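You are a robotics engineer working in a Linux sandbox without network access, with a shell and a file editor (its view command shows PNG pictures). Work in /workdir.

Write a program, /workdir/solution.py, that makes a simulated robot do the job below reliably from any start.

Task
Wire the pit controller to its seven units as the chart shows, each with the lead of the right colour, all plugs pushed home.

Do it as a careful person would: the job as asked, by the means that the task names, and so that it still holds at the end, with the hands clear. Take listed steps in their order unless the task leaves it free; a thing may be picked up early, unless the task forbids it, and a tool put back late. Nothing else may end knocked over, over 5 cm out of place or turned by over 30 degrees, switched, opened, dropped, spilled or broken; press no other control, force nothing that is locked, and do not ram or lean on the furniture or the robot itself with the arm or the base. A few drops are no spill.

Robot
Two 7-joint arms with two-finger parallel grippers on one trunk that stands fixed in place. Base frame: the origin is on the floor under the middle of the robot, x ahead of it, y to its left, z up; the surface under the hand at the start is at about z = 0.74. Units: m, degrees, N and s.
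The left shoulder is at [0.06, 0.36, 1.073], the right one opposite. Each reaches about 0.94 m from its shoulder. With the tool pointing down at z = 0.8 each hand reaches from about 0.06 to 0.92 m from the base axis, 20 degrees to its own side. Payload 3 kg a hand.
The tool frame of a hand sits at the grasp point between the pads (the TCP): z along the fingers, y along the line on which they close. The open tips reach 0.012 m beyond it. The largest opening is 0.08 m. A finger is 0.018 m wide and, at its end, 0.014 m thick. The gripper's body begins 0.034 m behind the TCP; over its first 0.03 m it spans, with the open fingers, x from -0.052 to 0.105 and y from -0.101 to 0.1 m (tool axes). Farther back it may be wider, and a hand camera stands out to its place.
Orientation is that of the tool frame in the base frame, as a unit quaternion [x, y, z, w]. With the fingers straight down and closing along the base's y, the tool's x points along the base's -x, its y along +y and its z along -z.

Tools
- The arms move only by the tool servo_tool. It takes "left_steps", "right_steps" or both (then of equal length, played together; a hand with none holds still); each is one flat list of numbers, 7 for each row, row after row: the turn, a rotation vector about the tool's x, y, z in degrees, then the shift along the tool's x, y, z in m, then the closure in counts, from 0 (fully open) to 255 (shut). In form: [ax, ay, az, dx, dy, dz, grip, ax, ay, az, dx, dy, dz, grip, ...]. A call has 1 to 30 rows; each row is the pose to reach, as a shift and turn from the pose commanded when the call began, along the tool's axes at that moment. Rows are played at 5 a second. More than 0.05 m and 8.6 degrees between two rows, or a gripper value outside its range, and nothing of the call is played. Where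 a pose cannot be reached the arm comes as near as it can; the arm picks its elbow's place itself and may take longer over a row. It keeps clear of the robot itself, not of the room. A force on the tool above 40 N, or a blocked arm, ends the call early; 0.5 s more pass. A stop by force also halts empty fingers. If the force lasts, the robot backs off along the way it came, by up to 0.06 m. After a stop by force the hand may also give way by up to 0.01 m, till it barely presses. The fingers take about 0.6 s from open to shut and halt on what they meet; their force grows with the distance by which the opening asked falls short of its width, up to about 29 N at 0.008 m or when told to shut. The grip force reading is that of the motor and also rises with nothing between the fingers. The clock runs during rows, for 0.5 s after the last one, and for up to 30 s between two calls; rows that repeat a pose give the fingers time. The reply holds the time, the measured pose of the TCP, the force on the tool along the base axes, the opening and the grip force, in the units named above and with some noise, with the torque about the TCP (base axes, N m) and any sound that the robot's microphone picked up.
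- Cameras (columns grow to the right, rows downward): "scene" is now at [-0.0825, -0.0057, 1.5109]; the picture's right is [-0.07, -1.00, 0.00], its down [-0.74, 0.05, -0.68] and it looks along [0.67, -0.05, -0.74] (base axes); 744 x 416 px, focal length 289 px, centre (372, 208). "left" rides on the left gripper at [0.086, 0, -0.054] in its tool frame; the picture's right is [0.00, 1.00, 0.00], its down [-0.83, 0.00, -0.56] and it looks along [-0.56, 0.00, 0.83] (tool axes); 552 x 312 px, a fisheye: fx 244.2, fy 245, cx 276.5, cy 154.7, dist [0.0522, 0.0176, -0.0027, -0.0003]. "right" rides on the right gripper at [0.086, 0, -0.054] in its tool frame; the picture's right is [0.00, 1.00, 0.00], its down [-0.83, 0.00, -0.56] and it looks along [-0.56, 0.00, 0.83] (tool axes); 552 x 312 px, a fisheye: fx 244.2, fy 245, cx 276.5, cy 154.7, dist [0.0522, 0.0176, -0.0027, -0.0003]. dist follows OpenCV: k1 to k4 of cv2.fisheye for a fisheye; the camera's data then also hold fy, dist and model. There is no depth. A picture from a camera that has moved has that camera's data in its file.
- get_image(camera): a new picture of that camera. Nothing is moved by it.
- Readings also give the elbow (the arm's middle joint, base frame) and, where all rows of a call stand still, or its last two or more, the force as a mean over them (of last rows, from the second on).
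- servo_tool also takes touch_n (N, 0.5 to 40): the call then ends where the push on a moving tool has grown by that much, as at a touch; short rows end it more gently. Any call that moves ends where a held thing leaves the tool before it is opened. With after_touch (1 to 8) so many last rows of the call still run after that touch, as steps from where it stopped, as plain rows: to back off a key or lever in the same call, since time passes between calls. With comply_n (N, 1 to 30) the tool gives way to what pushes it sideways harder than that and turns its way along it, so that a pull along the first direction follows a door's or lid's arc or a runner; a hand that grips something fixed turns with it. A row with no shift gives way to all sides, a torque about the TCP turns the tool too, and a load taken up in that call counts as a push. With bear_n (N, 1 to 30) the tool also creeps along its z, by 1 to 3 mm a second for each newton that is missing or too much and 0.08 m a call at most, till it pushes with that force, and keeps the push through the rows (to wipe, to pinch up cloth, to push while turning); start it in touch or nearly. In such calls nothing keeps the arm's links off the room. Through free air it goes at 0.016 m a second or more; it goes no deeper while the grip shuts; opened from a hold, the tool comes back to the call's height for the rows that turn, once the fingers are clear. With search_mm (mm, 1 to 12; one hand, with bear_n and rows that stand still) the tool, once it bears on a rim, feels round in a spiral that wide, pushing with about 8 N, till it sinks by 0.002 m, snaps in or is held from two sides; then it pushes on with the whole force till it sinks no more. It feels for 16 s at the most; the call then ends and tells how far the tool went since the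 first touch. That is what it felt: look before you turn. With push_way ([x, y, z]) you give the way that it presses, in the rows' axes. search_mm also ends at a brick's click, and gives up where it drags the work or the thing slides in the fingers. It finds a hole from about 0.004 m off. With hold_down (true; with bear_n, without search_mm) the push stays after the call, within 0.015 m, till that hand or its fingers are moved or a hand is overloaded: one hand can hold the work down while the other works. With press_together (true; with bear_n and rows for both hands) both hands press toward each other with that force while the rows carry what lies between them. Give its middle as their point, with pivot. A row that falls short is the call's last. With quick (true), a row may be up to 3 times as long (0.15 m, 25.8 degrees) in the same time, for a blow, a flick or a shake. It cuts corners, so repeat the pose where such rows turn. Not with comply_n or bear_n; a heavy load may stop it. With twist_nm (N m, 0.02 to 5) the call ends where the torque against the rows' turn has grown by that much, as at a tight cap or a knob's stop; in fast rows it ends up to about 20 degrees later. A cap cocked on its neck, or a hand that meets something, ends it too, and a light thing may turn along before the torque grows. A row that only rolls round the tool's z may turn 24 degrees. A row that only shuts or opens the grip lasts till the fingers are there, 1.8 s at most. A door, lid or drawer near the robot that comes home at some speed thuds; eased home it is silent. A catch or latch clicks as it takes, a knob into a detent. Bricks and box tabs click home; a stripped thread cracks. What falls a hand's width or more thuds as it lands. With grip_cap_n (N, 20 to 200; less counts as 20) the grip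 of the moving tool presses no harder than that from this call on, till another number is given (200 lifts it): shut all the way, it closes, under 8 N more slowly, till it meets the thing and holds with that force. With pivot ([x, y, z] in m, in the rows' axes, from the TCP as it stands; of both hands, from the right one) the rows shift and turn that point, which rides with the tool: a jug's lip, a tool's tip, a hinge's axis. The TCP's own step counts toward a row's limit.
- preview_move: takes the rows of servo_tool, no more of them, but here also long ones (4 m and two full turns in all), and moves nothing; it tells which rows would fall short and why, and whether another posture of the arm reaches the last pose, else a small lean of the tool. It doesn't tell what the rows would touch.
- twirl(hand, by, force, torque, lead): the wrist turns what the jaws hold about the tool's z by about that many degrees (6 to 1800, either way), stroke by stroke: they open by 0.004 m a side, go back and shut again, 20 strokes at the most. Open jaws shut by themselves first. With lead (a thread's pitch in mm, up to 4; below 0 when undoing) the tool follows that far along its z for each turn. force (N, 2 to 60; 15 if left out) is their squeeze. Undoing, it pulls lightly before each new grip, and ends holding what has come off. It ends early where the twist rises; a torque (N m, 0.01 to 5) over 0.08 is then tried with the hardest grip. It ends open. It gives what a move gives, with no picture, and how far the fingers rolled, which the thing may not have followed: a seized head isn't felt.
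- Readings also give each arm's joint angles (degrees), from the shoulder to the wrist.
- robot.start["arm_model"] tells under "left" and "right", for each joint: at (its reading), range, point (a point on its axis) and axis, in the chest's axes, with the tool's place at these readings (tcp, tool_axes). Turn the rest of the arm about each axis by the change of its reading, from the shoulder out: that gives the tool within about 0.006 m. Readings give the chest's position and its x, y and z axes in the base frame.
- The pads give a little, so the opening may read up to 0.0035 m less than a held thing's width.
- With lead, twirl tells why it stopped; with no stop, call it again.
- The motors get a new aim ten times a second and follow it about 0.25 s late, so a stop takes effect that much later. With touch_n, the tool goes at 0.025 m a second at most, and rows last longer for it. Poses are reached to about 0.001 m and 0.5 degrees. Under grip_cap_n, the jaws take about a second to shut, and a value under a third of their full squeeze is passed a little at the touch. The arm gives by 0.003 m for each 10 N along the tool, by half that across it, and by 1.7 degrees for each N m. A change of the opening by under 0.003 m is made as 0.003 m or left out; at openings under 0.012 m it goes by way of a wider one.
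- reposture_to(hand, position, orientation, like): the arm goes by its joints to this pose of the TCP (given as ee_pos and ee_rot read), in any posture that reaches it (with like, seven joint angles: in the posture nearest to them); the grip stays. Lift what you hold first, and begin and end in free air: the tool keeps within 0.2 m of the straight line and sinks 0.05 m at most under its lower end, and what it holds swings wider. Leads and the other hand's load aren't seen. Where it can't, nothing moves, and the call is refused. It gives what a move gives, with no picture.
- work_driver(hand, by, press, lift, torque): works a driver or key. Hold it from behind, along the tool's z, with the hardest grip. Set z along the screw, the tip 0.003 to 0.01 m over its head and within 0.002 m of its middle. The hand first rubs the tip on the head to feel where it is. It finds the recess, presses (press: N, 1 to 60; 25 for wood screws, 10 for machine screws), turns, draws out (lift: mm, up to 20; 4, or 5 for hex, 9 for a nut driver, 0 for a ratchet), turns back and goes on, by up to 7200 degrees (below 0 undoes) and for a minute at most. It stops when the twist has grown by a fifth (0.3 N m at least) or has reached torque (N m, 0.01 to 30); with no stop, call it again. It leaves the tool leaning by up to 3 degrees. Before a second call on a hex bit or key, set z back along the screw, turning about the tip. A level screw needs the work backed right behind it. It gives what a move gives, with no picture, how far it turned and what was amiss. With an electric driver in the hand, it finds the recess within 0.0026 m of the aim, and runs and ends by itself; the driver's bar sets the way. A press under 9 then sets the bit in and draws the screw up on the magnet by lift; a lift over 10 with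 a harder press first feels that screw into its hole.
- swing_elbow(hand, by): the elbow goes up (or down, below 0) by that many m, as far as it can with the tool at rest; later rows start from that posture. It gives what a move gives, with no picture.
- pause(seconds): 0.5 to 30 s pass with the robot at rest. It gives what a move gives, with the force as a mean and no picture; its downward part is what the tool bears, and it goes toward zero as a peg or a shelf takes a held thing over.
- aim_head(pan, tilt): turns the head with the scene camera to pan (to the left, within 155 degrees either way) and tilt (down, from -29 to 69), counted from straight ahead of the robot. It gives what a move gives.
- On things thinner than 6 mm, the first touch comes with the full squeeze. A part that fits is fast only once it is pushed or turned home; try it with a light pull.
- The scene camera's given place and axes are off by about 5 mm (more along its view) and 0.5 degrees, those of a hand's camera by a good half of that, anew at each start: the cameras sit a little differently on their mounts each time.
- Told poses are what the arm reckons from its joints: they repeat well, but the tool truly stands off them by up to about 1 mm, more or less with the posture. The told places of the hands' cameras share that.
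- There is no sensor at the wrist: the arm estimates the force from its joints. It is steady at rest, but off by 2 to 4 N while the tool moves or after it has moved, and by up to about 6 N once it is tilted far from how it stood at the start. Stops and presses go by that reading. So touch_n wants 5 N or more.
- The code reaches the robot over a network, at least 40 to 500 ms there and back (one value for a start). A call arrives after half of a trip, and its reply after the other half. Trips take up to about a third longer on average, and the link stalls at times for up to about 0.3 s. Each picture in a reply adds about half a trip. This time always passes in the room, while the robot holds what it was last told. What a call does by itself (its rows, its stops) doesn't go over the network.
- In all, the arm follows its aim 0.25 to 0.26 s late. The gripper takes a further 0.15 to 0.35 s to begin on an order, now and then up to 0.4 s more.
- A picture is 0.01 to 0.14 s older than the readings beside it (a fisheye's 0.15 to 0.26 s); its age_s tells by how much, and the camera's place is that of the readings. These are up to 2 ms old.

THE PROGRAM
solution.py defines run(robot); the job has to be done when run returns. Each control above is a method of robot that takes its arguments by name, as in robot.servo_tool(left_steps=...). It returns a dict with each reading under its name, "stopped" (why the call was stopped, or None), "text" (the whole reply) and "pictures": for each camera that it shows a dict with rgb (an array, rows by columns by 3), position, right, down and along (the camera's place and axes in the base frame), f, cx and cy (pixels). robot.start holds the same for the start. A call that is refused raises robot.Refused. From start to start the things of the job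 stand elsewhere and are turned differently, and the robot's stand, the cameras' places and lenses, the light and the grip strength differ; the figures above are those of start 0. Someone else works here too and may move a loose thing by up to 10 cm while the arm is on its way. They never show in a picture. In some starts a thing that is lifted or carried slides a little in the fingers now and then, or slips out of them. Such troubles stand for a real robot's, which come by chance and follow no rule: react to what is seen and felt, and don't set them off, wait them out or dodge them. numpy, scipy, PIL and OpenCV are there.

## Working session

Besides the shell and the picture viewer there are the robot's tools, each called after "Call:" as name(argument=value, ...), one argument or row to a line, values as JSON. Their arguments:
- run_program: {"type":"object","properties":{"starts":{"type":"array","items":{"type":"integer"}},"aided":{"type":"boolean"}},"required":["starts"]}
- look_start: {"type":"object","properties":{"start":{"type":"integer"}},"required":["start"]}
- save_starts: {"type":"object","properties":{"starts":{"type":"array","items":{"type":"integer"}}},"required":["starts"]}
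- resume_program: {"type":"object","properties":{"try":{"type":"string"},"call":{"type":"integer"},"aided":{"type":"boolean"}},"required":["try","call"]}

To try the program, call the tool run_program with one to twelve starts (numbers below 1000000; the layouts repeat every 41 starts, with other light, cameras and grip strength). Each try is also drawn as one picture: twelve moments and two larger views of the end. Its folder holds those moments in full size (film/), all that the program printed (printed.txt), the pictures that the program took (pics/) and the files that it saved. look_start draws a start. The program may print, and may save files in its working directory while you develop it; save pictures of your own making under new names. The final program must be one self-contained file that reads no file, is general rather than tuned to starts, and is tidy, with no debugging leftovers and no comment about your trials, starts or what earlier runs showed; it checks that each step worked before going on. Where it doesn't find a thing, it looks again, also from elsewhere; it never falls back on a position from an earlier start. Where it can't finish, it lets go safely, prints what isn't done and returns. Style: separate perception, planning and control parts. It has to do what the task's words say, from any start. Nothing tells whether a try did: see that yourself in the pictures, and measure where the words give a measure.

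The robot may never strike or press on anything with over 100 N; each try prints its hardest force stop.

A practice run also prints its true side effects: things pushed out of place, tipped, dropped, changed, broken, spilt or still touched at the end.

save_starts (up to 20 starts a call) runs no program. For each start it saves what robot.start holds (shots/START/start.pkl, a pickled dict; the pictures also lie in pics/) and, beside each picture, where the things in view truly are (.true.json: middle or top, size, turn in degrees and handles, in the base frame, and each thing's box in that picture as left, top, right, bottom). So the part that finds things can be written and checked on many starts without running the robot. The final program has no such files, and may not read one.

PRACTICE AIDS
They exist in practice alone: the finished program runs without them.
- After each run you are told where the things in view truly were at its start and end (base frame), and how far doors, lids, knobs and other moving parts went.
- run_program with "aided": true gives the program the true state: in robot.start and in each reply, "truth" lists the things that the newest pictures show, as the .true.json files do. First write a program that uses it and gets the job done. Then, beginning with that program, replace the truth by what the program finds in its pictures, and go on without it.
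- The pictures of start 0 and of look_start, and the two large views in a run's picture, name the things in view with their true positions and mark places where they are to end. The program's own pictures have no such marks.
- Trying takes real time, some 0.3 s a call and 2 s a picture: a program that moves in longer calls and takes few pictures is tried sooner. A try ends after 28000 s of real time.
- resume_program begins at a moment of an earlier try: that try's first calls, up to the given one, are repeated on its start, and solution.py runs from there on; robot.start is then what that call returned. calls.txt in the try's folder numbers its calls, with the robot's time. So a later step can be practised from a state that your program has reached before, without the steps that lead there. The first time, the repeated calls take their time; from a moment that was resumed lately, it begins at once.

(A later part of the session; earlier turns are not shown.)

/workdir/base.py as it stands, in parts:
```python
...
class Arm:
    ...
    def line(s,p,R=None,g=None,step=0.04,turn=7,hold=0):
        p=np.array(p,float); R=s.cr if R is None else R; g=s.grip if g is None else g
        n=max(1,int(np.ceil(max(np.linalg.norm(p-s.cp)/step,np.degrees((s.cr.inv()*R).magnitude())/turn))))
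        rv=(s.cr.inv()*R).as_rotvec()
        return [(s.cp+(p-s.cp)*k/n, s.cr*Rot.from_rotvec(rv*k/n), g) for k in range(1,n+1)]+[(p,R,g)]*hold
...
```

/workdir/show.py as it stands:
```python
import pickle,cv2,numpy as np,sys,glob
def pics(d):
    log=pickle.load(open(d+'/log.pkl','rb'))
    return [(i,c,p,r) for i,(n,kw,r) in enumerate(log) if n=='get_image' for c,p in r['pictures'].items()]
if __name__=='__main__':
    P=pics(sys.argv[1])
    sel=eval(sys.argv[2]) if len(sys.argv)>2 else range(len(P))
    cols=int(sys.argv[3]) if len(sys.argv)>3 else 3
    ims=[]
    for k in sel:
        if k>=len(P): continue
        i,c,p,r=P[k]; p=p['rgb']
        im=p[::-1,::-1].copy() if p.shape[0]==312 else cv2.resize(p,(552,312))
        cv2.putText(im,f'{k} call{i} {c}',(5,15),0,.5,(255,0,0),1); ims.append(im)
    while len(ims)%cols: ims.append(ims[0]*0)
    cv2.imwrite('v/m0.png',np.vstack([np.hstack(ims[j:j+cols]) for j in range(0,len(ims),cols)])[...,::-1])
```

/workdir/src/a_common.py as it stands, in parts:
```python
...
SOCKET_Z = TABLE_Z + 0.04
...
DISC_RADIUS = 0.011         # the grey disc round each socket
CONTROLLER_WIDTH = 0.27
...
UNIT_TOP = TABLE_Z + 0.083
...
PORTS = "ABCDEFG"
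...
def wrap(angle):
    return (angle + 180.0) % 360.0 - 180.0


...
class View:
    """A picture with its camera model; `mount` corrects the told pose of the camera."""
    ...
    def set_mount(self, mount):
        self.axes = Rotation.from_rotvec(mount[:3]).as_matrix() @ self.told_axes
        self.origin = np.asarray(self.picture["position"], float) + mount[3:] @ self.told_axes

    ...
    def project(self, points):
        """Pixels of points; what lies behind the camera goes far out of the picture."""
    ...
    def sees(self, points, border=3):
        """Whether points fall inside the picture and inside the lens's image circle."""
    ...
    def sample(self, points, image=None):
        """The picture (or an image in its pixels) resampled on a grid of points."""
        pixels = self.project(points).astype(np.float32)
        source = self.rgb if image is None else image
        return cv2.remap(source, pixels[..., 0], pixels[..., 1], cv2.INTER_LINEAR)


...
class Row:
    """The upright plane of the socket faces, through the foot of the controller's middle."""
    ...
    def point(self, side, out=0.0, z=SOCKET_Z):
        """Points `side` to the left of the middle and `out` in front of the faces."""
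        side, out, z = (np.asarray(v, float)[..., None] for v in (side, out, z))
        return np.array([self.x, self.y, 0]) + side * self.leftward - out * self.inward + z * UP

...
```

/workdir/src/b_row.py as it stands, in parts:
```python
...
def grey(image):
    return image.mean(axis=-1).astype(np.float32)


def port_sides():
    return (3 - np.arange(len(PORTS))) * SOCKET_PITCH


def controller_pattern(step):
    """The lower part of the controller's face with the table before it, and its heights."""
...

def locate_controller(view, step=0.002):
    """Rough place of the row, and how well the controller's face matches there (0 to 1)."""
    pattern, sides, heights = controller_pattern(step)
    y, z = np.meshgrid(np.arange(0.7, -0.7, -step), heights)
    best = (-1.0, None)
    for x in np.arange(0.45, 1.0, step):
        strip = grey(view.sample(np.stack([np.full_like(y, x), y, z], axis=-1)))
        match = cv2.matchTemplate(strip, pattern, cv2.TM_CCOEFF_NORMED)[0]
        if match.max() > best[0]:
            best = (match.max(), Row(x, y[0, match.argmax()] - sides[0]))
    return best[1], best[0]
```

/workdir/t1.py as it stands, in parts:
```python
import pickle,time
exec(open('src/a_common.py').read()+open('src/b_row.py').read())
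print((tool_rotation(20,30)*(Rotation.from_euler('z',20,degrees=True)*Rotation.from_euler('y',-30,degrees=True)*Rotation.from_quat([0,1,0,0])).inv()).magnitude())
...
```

View /workdir/v/m0.png

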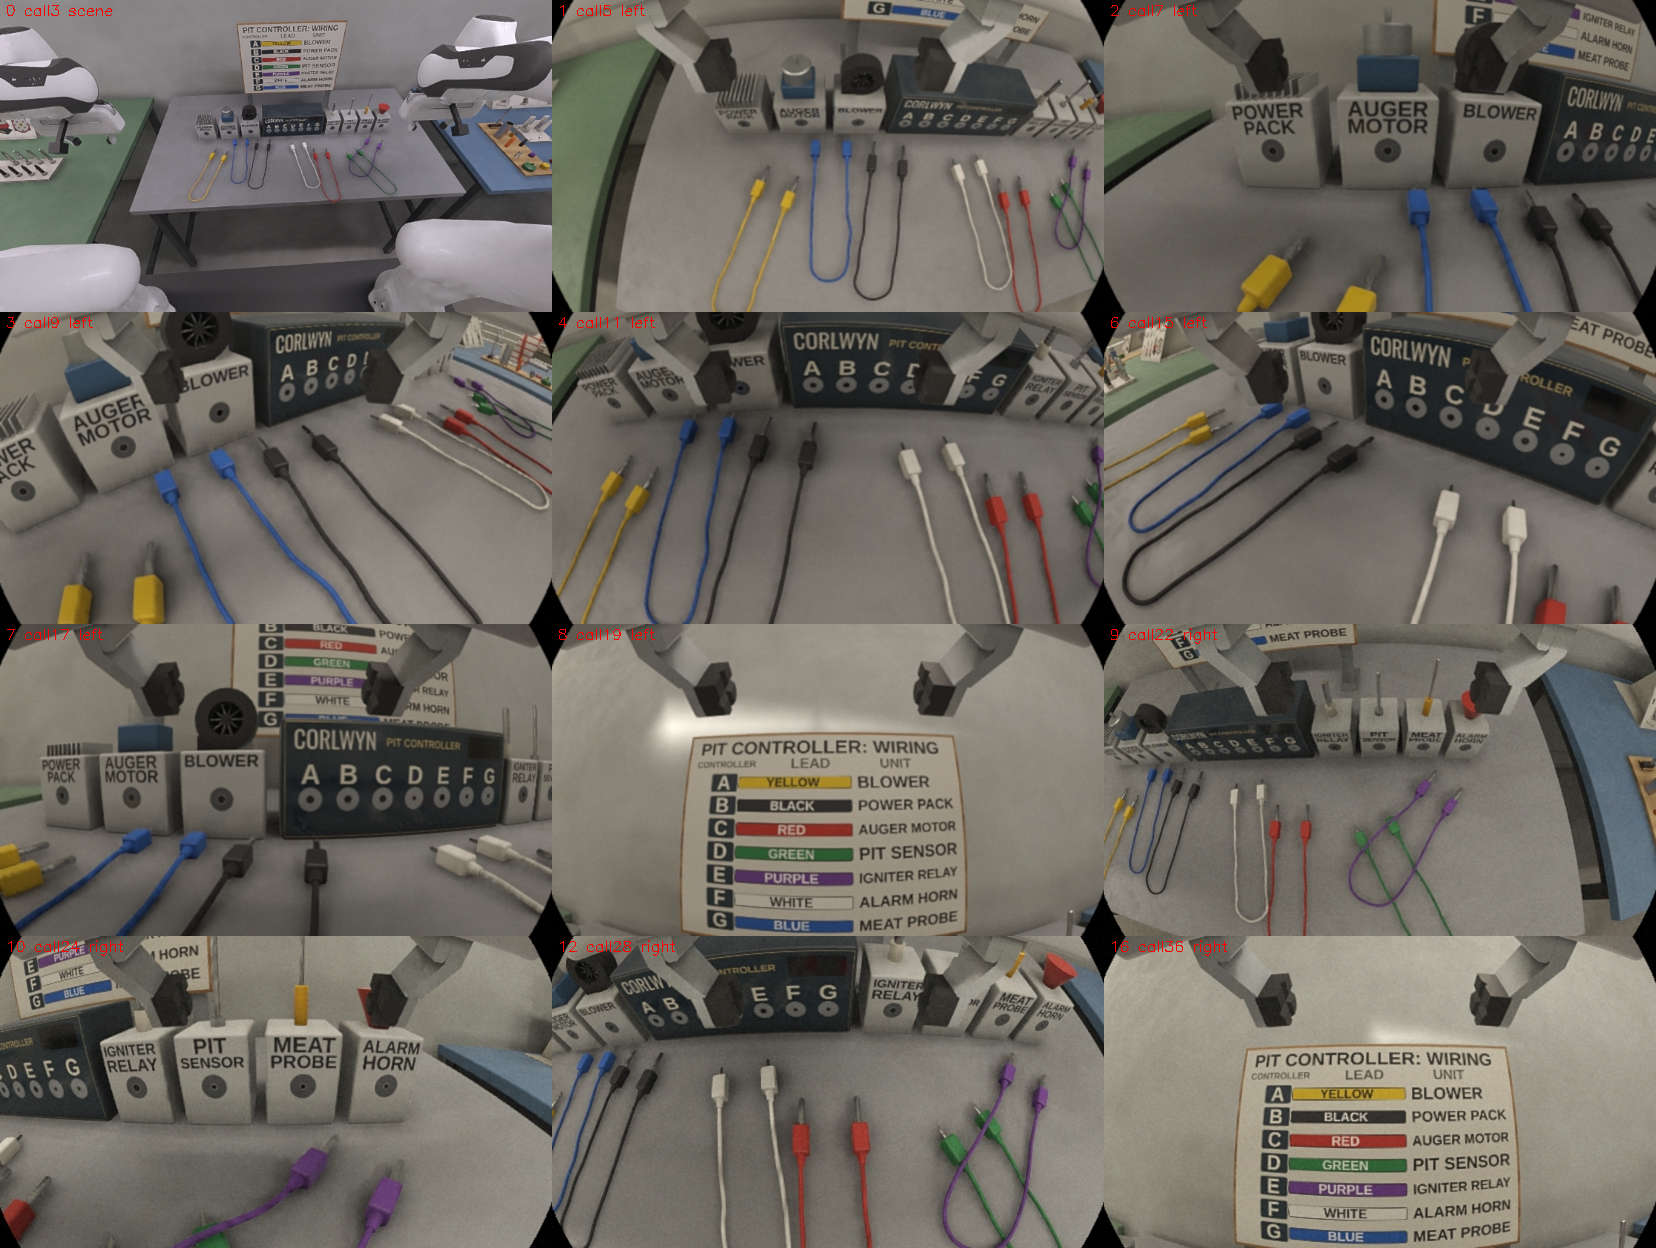

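```bash
cd /workdir && python3 - <<'E'
s=open('src/b_row.py').read()
s=s[:s.index('def locate_controller')]
s+='''def locate_controller(view, near=None, step=0.002):
    """Rough place of the row, and how well the controller's face matches there (0 to 1)."""
    pattern, sides, heights = controller_pattern(step)
    if near is None:
        xs, ys = np.arange(0.45, 1.0, step), np.arange(0.7, -0.7, -step)
    else:
        xs, ys = near.x + np.arange(-0.03, 0.03, step), near.y + np.arange(0.21, -0.21, -step)
    y, z = np.meshgrid(ys, heights)
    best = (None, -1.0)
    for x in xs:
        strip = grey(view.sample(np.stack([np.full_like(y, x), y, z], axis=-1)))
        match = cv2.matchTemplate(strip, pattern, cv2.TM_CCOEFF_NORMED)[0]
        if match.max() > best[1]:
            best = (Row(x, ys[match.argmax()] - sides[0]), match.max())
    return best


def disc_match(view, row, sides, heights):
    """Likeness of the face plane to a light socket disc (dark ones are negative), on a grid."""
    step = abs(sides[1] - sides[0])
    pad = int(round((DISC_RADIUS + 0.003) / step))
    offsets = np.arange(-pad, pad + 1) * step
    radius = np.hypot(*np.meshgrid(offsets, offsets))
    disc = (0.5 + 0.5 * np.tanh((DISC_RADIUS - radius) / 0.001)).astype(np.float32)
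    ring = ((radius > 0.0055) & (radius < DISC_RADIUS + 0.003)).astype(np.float32)
    side, z = np.meshgrid(sides[0] + np.arange(-pad, len(sides) + pad) * step,
                          heights[0] + np.arange(-pad, len(heights) + pad) * step)
    points = row.point(side, 0.0, z)
    match = cv2.matchTemplate(grey(view.sample(points)), disc, cv2.TM_CCOEFF_NORMED, mask=ring)
    whole = cv2.erode(view.sees(points).astype(np.uint8), np.ones(disc.shape, np.uint8))
    return np.where(np.isfinite(match) & (whole[pad:-pad, pad:-pad] > 0), match, 0.0)


def find_unit_sockets(views, row):
    """Offsets along the row of the dark discs on either side of the controller, left first."""
    sides = np.arange(-0.6, 0.6, 0.001)
    heights = SOCKET_Z + np.arange(-0.008, 0.0081, 0.001)
    found = []
    for view in views:
        match = (-disc_match(view, row, sides, heights)).max(axis=0)
        match[abs(sides) < CONTROLLER_WIDTH / 2 + 0.015] = 0
        while match.max() > 0.85:
            side = sides[match.argmax()]
            found.append((np.linalg.norm(row.point(side) - view.origin), side))
            match[abs(sides - side) < 0.03] = 0
    units = []
    for _, side in sorted(found):
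        if all(abs(side - other) > 0.03 for other in units):
            units.append(side)
    return np.array(sorted(units, reverse=True))


def measure_disc(view, row, side, reach):
    """Pixel of the middle of the socket disc within `reach` of its expected place, or None."""
    to_camera = view.origin - row.point(side)
    distance = np.linalg.norm(to_camera)
    if distance > 0.36 or -to_camera @ row.inward < 0.5 * distance:
        return None
    offsets = np.arange(-reach, reach + 1e-6, 0.0005)
    match = disc_match(view, row, side + offsets, SOCKET_Z + offsets)
    if abs(side) > CONTROLLER_WIDTH / 2:
        match = -match
    i, j = np.unravel_index(match.argmax(), match.shape)
    if match[i, j] < 0.88 or not (0 < i < len(offsets) - 1 and 0 < j < len(offsets) - 1):
        return None

    def peak(a, b, c):
        return 0.0005 * 0.5 * (a - c) / min(a - 2 * b + c, -1e-9)

    return view.project(row.point(side + offsets[j] + peak(*match[i, j - 1:j + 2]), 0.0,
                                  SOCKET_Z + offsets[i] + peak(*match[i - 1:i + 2, j])))


def fit_row(views, row, unit_sides):
    """Fit the row, its units' sockets and the mounts of the hand cameras to all pictures.

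    `views` holds a list of pictures for each hand. Returns the row, the units' offsets,
    the mounts, and the pixel errors of each hand.
    """
    hands = list(views)
    spread = np.r_[np.full(3, np.radians(0.35)), np.full(3, 0.0025)]

    def unpack(v):
        mounts = {hand: v[4 + 6 * i:10 + 6 * i] * spread for i, hand in enumerate(hands)}
        for hand in hands:
            for view in views[hand]:
                view.set_mount(mounts[hand])
        return Row(*v[:3]), np.r_[port_sides(), v[4 + 6 * len(hands):]], mounts

    def pixel_errors(v, sightings):
        fitted, sides, _ = unpack(v)
        sockets = fitted.point(sides, 0.0, SOCKET_Z + v[3] * 0.0006)
        return {hand: np.concatenate([(view.project(sockets[k]) - pixels).ravel()
                                      for view, k, pixels in sightings[hand]] or [np.zeros(0)])
                for hand in hands}

    def residuals(v, sightings):
        errors = np.concatenate(list(pixel_errors(v, sightings).values())) / 0.5
        return np.r_[errors / (1 + (errors / 3) ** 2) ** 0.25, v[3:4 + 6 * len(hands)], v[2] / 3]

    v = np.r_[row.x, row.y, row.heading, 0.0, np.zeros(6 * len(hands)), unit_sides]
    for reach in (0.012, 0.004):
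        row, sides, _ = unpack(v)
        sightings = {hand: [] for hand in hands}
        for hand in hands:
            for view in views[hand]:
                pixels = [measure_disc(view, row, side, reach) for side in sides]
                seen = [k for k, pixel in enumerate(pixels) if pixel is not None]
                if seen:
                    sightings[hand].append((view, seen, np.array([pixels[k] for k in seen])))
        v = least_squares(residuals, v, args=(sightings,), x_scale="jac").x
    row, sides, mounts = unpack(v)
    return row, sides[len(PORTS):], mounts, pixel_errors(v, sightings)


'''
open('src/b_row.py','w').write(s)
E
cat > t2.py <<'E'
import pickle,time,glob
from show import pics
exec(open('src/a_common.py').read()+open('src/b_row.py').read())
np.set_printoptions(precision=1,suppress=True,linewidth=200)
out={}
for d in sorted(glob.glob('runs/009*')):
    P=pics(d); t=time.time()
    row0,sc=locate_controller(View(P[0][2]))
    for use in ((1,2,3,4,5,6),(1,2,3,4,5)):
        V={h:[View(p) for i,c,p,r in P if c==h] for h in ('left','right')}
        row,sc=locate_controller(V['left'][4],row0)
        U=find_unit_sockets([V[h][1] for h in V],row)
        V={h:[V[h][k] for k in use] for h in V}
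        row,U,M,E=fit_row(V,row,U)
        print(d[9:],f'{sc:.2f} {row.x:.4f} {row.y:.4f} {row.heading:.2f}',U*1000,[(len(e)//2,round(float(e.std()),2)) for e in E.values()],*[np.r_[np.degrees(m[:3])*10,m[3:]*1000] for m in M.values()])
        if len(use)==6: out[d]=(row.x,row.y,row.heading,U,M)
print(time.time()-t)
pickle.dump(out,open('cal.pkl','wb'))
E
python3 t2.py
```

```text
start0 0.83 0.7254 -0.0753 -0.19 [ 385.9  285.5  190.4 -180.3 -255.3 -330.1 -405.4] [(46, 0.41), (50, 0.32)] [ 1.9  4.5  0.4 -0.2  1.  -1. ] [-0.7  0.1  2.1 -0.5  3.4 -2.1]
start0 0.83 0.7252 -0.0755 -0.23 [ 386.1  285.6  190.4 -180.2 -255.2 -330.  -405.2] [(36, 0.28), (39, 0.3)] [ 1.7  4.1 -0.4 -0.3  1.  -1.2] [-1.3  0.5  1.4 -0.5  3.6 -2.4]
start14 0.79 0.6754 0.0248 0.01 [ 385.4  285.3  190.2 -179.7 -254.6 -329.4 -404.4] [(46, 0.19), (50, 0.3)] [ 2.1 -3.2  1.7 -0.8 -0.5  7.9] [ 0.9  0.1 -0.9  3.4 -0.8  2.7]
start14 0.79 0.6752 0.0250 -0.01 [ 385.2  285.1  190.1 -179.8 -254.7 -329.6 -404.4] [(36, 0.16), (39, 0.16)] [ 2.  -3.2  1.6 -0.6 -0.3  7.9] [ 0.5  0.9 -1.   3.8 -0.8  2.3]
start21 0.79 0.6747 -0.0754 -0.04 [ 385.9  285.7  190.4 -179.9 -254.7 -329.5 -404.6] [(45, 0.27), (50, 0.35)] [-2.  -0.8  4.   1.  -1.2 -1.6] [-2.9  0.5 -2.6  3.7  0.6 -0.3]
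start21 0.79 0.6749 -0.0756 0.02 [ 385.8  285.8  190.4 -179.8 -254.5 -329.3 -404.5] [(35, 0.26), (39, 0.21)] [-2.5 -1.4  4.2  0.7 -1.5 -1.6] [-1.4  0.8 -2.4  3.6  0.   0.5]
start26 0.80 0.7255 -0.1247 0.01 [ 386.   285.4  190.4 -179.9 -255.  -329.9 -404.8] [(45, 0.4), (50, 0.68)] [-0.7 -0.8 -0.2 -1.1  2.7  2.5] [-0.2 -0.3 -3.1  3.7  2.   0.8]
start26 0.80 0.7253 -0.1247 0.03 [ 385.7  285.4  190.4 -179.9 -255.1 -330.  -405.1] [(35, 0.32), (40, 0.24)] [-0.3 -1.7 -0.2 -1.3  1.8  2.8] [ 0.1  0.1 -2.4  3.7  1.2  1.1]
start29 0.79 0.5759 -0.0239 0.24 [ 384.5  284.9  190.  -180.  -254.9 -329.8 -405.3] [(45, 0.35), (49, 0.4)] [ 1.8 -2.5  3.1  3.6 -1.3 -3. ] [-0.7  2.1  3.5 -0.3  0.8  1.7]
start29 0.79 0.5755 -0.0237 0.26 [ 384.3  284.9  190.  -180.1 -255.1 -330.  -405.4] [(35, 0.31), (38, 0.32)] [ 0.9 -2.5  3.6  3.7 -0.4 -3.8] [-2.1  2.9  3.6  0.   1.8  0.7]
start5 0.81 0.5752 -0.0745 0.04 [ 384.7  285.   190.1 -180.1 -255.2 -330.2 -405.5] [(47, 0.25), (47, 0.25)] [ 0.4 -0.1  2.8  0.6  1.4 -5. ] [-1.4 -0.2  0.8  2.2  2.  -5.6]
start5 0.81 0.5751 -0.0745 0.03 [ 384.8  285.1  190.1 -180.1 -255.2 -330.2 -405.6] [(37, 0.22), (37, 0.23)] [ 0.3 -0.3  2.5  0.6  1.4 -5.2] [-1.8  0.   0.8  2.2  2.1 -5.8]
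start9 0.79 0.7752 -0.0757 0.08 [ 385.8  285.5  190.4 -180.  -255.2 -330.2 -405.6] [(46, 0.26), (50, 0.35)] [ 0.5 -2.8  0.5  0.7 -0.9 -8.2] [-1.6  2.1  1.6  1.7  1.3 -1.3]
start9 0.79 0.7754 -0.0756 0.06 [ 385.7  285.4  190.4 -180.1 -255.3 -330.2 -405.7] [(36, 0.27), (39, 0.36)] [ 0.6 -2.6  0.7  0.8 -1.  -8. ] [-1.3  2.   1.3  1.8  1.1 -1.1]
3.282851457595825
```

```bash
cd /workdir && cat > t3.py <<'E'
import pickle,time,glob
from show import pics
exec(open('src/a_common.py').read()+open('src/b_row.py').read())
cal=pickle.load(open('cal.pkl','rb'))
ims=[]
for d,k in (('runs/009_start26',8),('runs/009_start0',16),('runs/009_start26',7)):
    P=pics(d); x,y,h,U,M=cal[d]; row=Row(x,y,h)
    v=View(P[k][2],M[P[k][1]])
    for lean,dep in ((0,0.178),(8,0.175)):
        s,t=np.meshgrid(np.arange(0.25,-0.25,-0.0008),np.arange(0.36,-0.02,-0.0008))
        im=v.sample(row.point(s,-dep-t*np.sin(np.radians(lean)),0.85+t*np.cos(np.radians(lean)))).astype(np.uint8)
        for a in np.arange(-.2,.21,.05): cv2.line(im,(int((.25-a)/.0008),0),(int((.25-a)/.0008),15),(255,0,0))
        for a in np.arange(0,.36,.05): cv2.line(im,(0,int((.36-a)/.0008)),(15,int((.36-a)/.0008)),(255,0,0))
        ims.append(im)
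cv2.imwrite('v/m0.png',np.vstack([np.hstack(ims[j::2]) for j in (0,1)])[...,::-1])
E
python3 t3.py
```

```text
(no output)
```

View /workdir/v/m0.png

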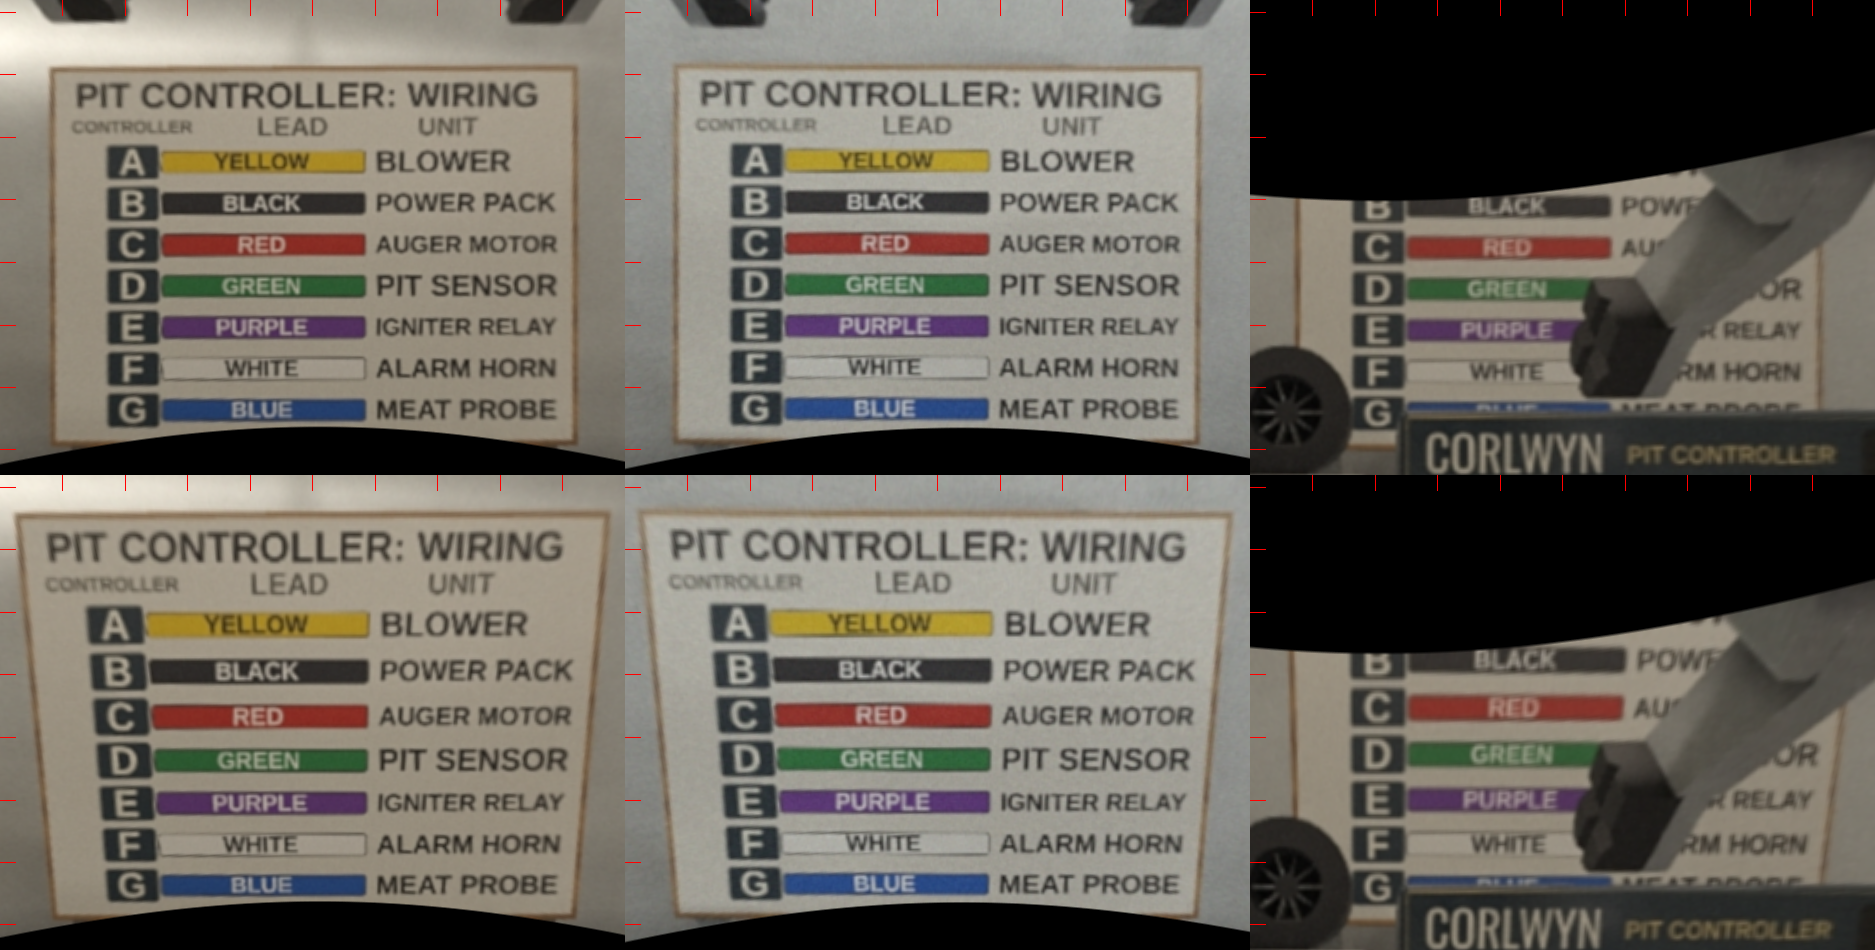

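```bash
cd /workdir && cat > src/c_chart.py <<'E'
# =============================================================================
# Perception: colours and the chart
# =============================================================================

HUES = {"red": 2.0, "yellow": 46.0, "green": 135.0, "blue": 218.0, "purple": 275.0}
COLOURS = (*HUES, "black", "white")

CHART_LINE_PITCH = 0.0332
CHART_TILE = (0.040, 0.026)         # the dark tile that bears a port's letter
CHART_BAR = (0.028, 0.180)          # the colour bar and the unit's name,
CHART_NAME = (0.190, 0.343)         # as distances from the middle of the tile


def ramp(values, zero, one):
    return np.clip((values - zero) / (one - zero), 0.0, 1.0)


def colour_shares(relative):
    """Share (0 to 1) of each lead colour in pixels given relative to a neutral ground."""
    hue, saturation, _ = cv2.split(cv2.cvtColor(relative.astype(np.float32), cv2.COLOR_RGB2HSV))
    level = grey(relative)
    vivid = ramp(saturation, 0.17, 0.52) * ramp(np.ptp(relative, axis=-1), 0.12, 0.25)
    shares = {name: vivid * ramp(abs(wrap(hue - centre)), 34.0, 22.0) for name, centre in HUES.items()}
    shares["black"] = ramp(level, 0.70, 0.50) * (1 - vivid)
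    shares["white"] = ramp(level, 1.10, 1.32) * ramp(saturation, 0.3, 0.15)
    return shares


def locate_chart(view, row, step=0.002):
    """Side, height and distance (`out`) of the first letter tile of the chart, or None."""
    side, drop = np.meshgrid(np.arange(-0.045, 0.02, step),
                             np.arange(-0.02, len(PORTS) * CHART_LINE_PITCH - 0.012, step))
    pattern = np.ones(side.shape, np.float32)
    for line in range(len(PORTS)):
        across, down = abs(side), abs(drop - line * CHART_LINE_PITCH)
        pattern[(across < CHART_TILE[0] / 2) & (down < CHART_TILE[1] / 2)] = 0.0
        pattern[(across < 0.008) & (down < 0.008)] = 0.45
    pattern = cv2.GaussianBlur(pattern, (0, 0), 0.8)
    sides, heights = np.arange(0.4, -0.3, -step), np.arange(1.25, 0.8, -step)
    grid_side, grid_z = np.meshgrid(sides, heights)
    best, tile = 0.7, None
    for out in np.arange(-0.10, -0.26, -0.005):
        image = grey(view.sample(row.point(grid_side, out, grid_z)))
        _, score, _, (j, i) = cv2.minMaxLoc(cv2.matchTemplate(image, pattern, cv2.TM_CCOEFF_NORMED))
        if score > best:
            best, tile = score, (sides[j] + side[0, 0], heights[i] + drop[0, 0], out)
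    return tile


def face_patch(view, row, sides, heights, out, step):
    """An upright patch parallel to the faces, between two sides and two heights."""
    side, z = np.meshgrid(np.arange(*sides, -step), np.arange(*heights, -step))
    return view.sample(row.point(side, out, z))


def split_words(patch):
    """Cut a line of dark print into its words, each with a small margin."""
    ink = ramp(patch, np.percentile(patch, 80), np.percentile(patch, 3))
    rows = np.flatnonzero(ink.mean(axis=1) > 0.4 * ink.mean(axis=1).max())
    columns = np.flatnonzero(ink[rows].max(axis=0) > 0.5)
    words = np.split(columns, np.flatnonzero(np.diff(columns) > 0.33 * len(rows)) + 1)
    return [(patch[max(rows[0] - 2, 0):rows[-1] + 3, max(word[0] - 2, 0):word[-1] + 3], len(rows))
            for word in words if len(word) > len(rows)]


def word_match(word, height, label):
    """Best likeness of a word, at any size of print, to a part of a unit's label."""
    best = 0.0
    for scale in np.geomspace(13, 30, 24) / height:
        resized = cv2.resize(word, None, fx=scale, fy=scale, interpolation=cv2.INTER_LINEAR)
        if resized.shape[0] < label.shape[0] and resized.shape[1] < label.shape[1]:
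            best = max(best, cv2.matchTemplate(label, resized, cv2.TM_CCOEFF_NORMED).max())
    return best


def unit_label(views, row, side):
    """The print above a unit's socket, from the picture that faces it best."""
    def slant(view):
        way = row.point(side) - view.origin
        return np.linalg.norm(way) ** 2 / (way @ row.inward) ** 1.5

    corners = row.point(side + np.array([-0.04, 0.04]), 0.0, UNIT_TOP)
    view = min(views, key=lambda v: slant(v) + (not v.sees(corners).all()))
    patch = face_patch(view, row, (side + 0.042, side - 0.042), (UNIT_TOP + 0.004, SOCKET_Z + 0.008),
                       0.0, 0.0005)
    return cv2.GaussianBlur(grey(patch), (0, 0), 1.0)


def read_chart(view, row, labels):
    """For each port, the colour of its lead and the index of its unit's label; or None."""
    tile = locate_chart(view, row)
    if tile is None:
        return None
    side, top, out = tile
    colour_fit = np.zeros((len(PORTS), len(COLOURS)))
    name_fit = np.zeros((len(PORTS), len(labels)))
    for line in range(len(PORTS)):
        z = top - line * CHART_LINE_PITCH
        name = face_patch(view, row, side - np.array(CHART_NAME), (z + 0.014, z - 0.014), out, 0.0005)
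        bar = face_patch(view, row, side - np.array(CHART_BAR), (z + 0.005, z - 0.005), out, 0.001)
        paper = np.percentile(name.reshape(-1, 3), 80, axis=0)
        shares = colour_shares(np.median(bar, axis=(0, 1), keepdims=True) / (0.72 * paper))
        colour_fit[line] = [shares[colour].item() for colour in COLOURS]
        words = split_words(grey(name))
        if words:
            name_fit[line] = [np.mean([word_match(*word, label) for word in words]) for label in labels]
    lines, colours = linear_sum_assignment(-colour_fit)
    _, units = linear_sum_assignment(-name_fit)
    if colour_fit[lines, colours].min() < 0.3 or name_fit[lines, units].min() < 0.6:
        return None
    return [(COLOURS[colour], unit) for colour, unit in zip(colours, units)]


E
cat > t3.py <<'E'
import pickle,time,glob
from show import pics
exec(open('src/a_common.py').read()+open('src/b_row.py').read()+open('src/c_chart.py').read().replace("    if colour_fit[lines","    G['fits']=colour_fit,name_fit,tile\n    if colour_fit[lines"))
G={}
np.set_printoptions(precision=2,suppress=True,linewidth=200)
cal=pickle.load(open('cal.pkl','rb'))
for d in cal:
    P=pics(d); x,y,h,U,M=cal[d]; row=Row(x,y,h)
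    V=[View(p,M.get(c)) for i,c,p,r in P]
    labels=[unit_label([V[k] for k in (2,5,10,13)],row,s) for s in U]
    for k in (8,16):
        t=time.time(); res=read_chart(V[k],row,labels)
        cf,nf,tile=G['fits']; srt=np.sort(nf,axis=1)
        print(d[9:],res and ' '.join(f'{c[:3]}{u}' for c,u in res),np.array(tile)*100,cf.max(1).min().round(2),srt[:,-1],srt[:,-2].max().round(2),round(time.time()-t,1))
E
python3 t3.py
```

```text
start0 yel2 bla0 red1 gre4 pur3 whi6 blu5 [ 14.5 108.  -18. ] 0.96 [0.9  0.94 0.93 0.95 0.94 0.94 0.96] 0.64 1.2
start0 yel2 bla0 red1 gre4 pur3 whi6 blu5 [ 14.7 108.2 -18. ] 0.98 [0.92 0.95 0.93 0.95 0.94 0.96 0.97] 0.64 1.2
start14 yel2 bla0 red1 gre4 pur3 whi6 blu5 [ 14.5 108.2 -18. ] 0.95 [0.95 0.95 0.91 0.94 0.9  0.91 0.92] 0.65 1.2
start14 yel2 bla0 red1 gre4 pur3 whi6 blu5 [ 14.3 108.  -18. ] 1.0 [0.9  0.94 0.94 0.92 0.92 0.94 0.95] 0.62 1.2
start21 yel2 bla0 red1 gre4 pur3 whi6 blu5 [ 14.7 108.  -18. ] 0.98 [0.94 0.96 0.92 0.96 0.93 0.95 0.96] 0.65 1.1
start21 yel2 bla0 red1 gre4 pur3 whi6 blu5 [ 14.5 108.2 -18. ] 1.0 [0.93 0.96 0.94 0.94 0.94 0.95 0.97] 0.65 1.1
start26 yel2 bla0 red1 gre4 pur3 whi6 blu5 [ 14.3 108.2 -17.5] 0.98 [0.93 0.96 0.94 0.93 0.93 0.97 0.95] 0.66 1.1
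start26 yel2 bla0 red1 gre4 pur3 whi6 blu5 [ 14.5 108.2 -18. ] 0.98 [0.95 0.96 0.93 0.94 0.95 0.95 0.95] 0.63 1.1
start29 yel2 bla0 red1 gre4 pur3 whi6 blu5 [ 14.5 108.  -18. ] 0.98 [0.96 0.94 0.93 0.92 0.95 0.95 0.96] 0.65 1.0
start29 yel2 bla0 red1 gre4 pur3 whi6 blu5 [ 14.3 108.2 -18. ] 0.93 [0.95 0.95 0.93 0.95 0.94 0.95 0.97] 0.65 1.1
start5 yel2 bla0 red1 gre4 pur3 whi6 blu5 [ 14.5 108.  -18. ] 0.99 [0.94 0.96 0.92 0.95 0.94 0.95 0.96] 0.64 1.1
start5 yel2 bla0 red1 gre4 pur3 whi6 blu5 [ 14.5 108.  -18. ] 1.0 [0.94 0.94 0.93 0.94 0.95 0.95 0.97] 0.63 1.1
start9 yel2 bla0 red1 gre4 pur3 whi6 blu5 [ 14.5 108.  -18. ] 1.0 [0.95 0.96 0.92 0.95 0.92 0.95 0.97] 0.62 1.1
start9 yel2 bla0 red1 gre4 pur3 whi6 blu5 [ 14.5 108.  -18. ] 1.0 [0.91 0.96 0.94 0.94 0.94 0.95 0.97] 0.63 1.1
```

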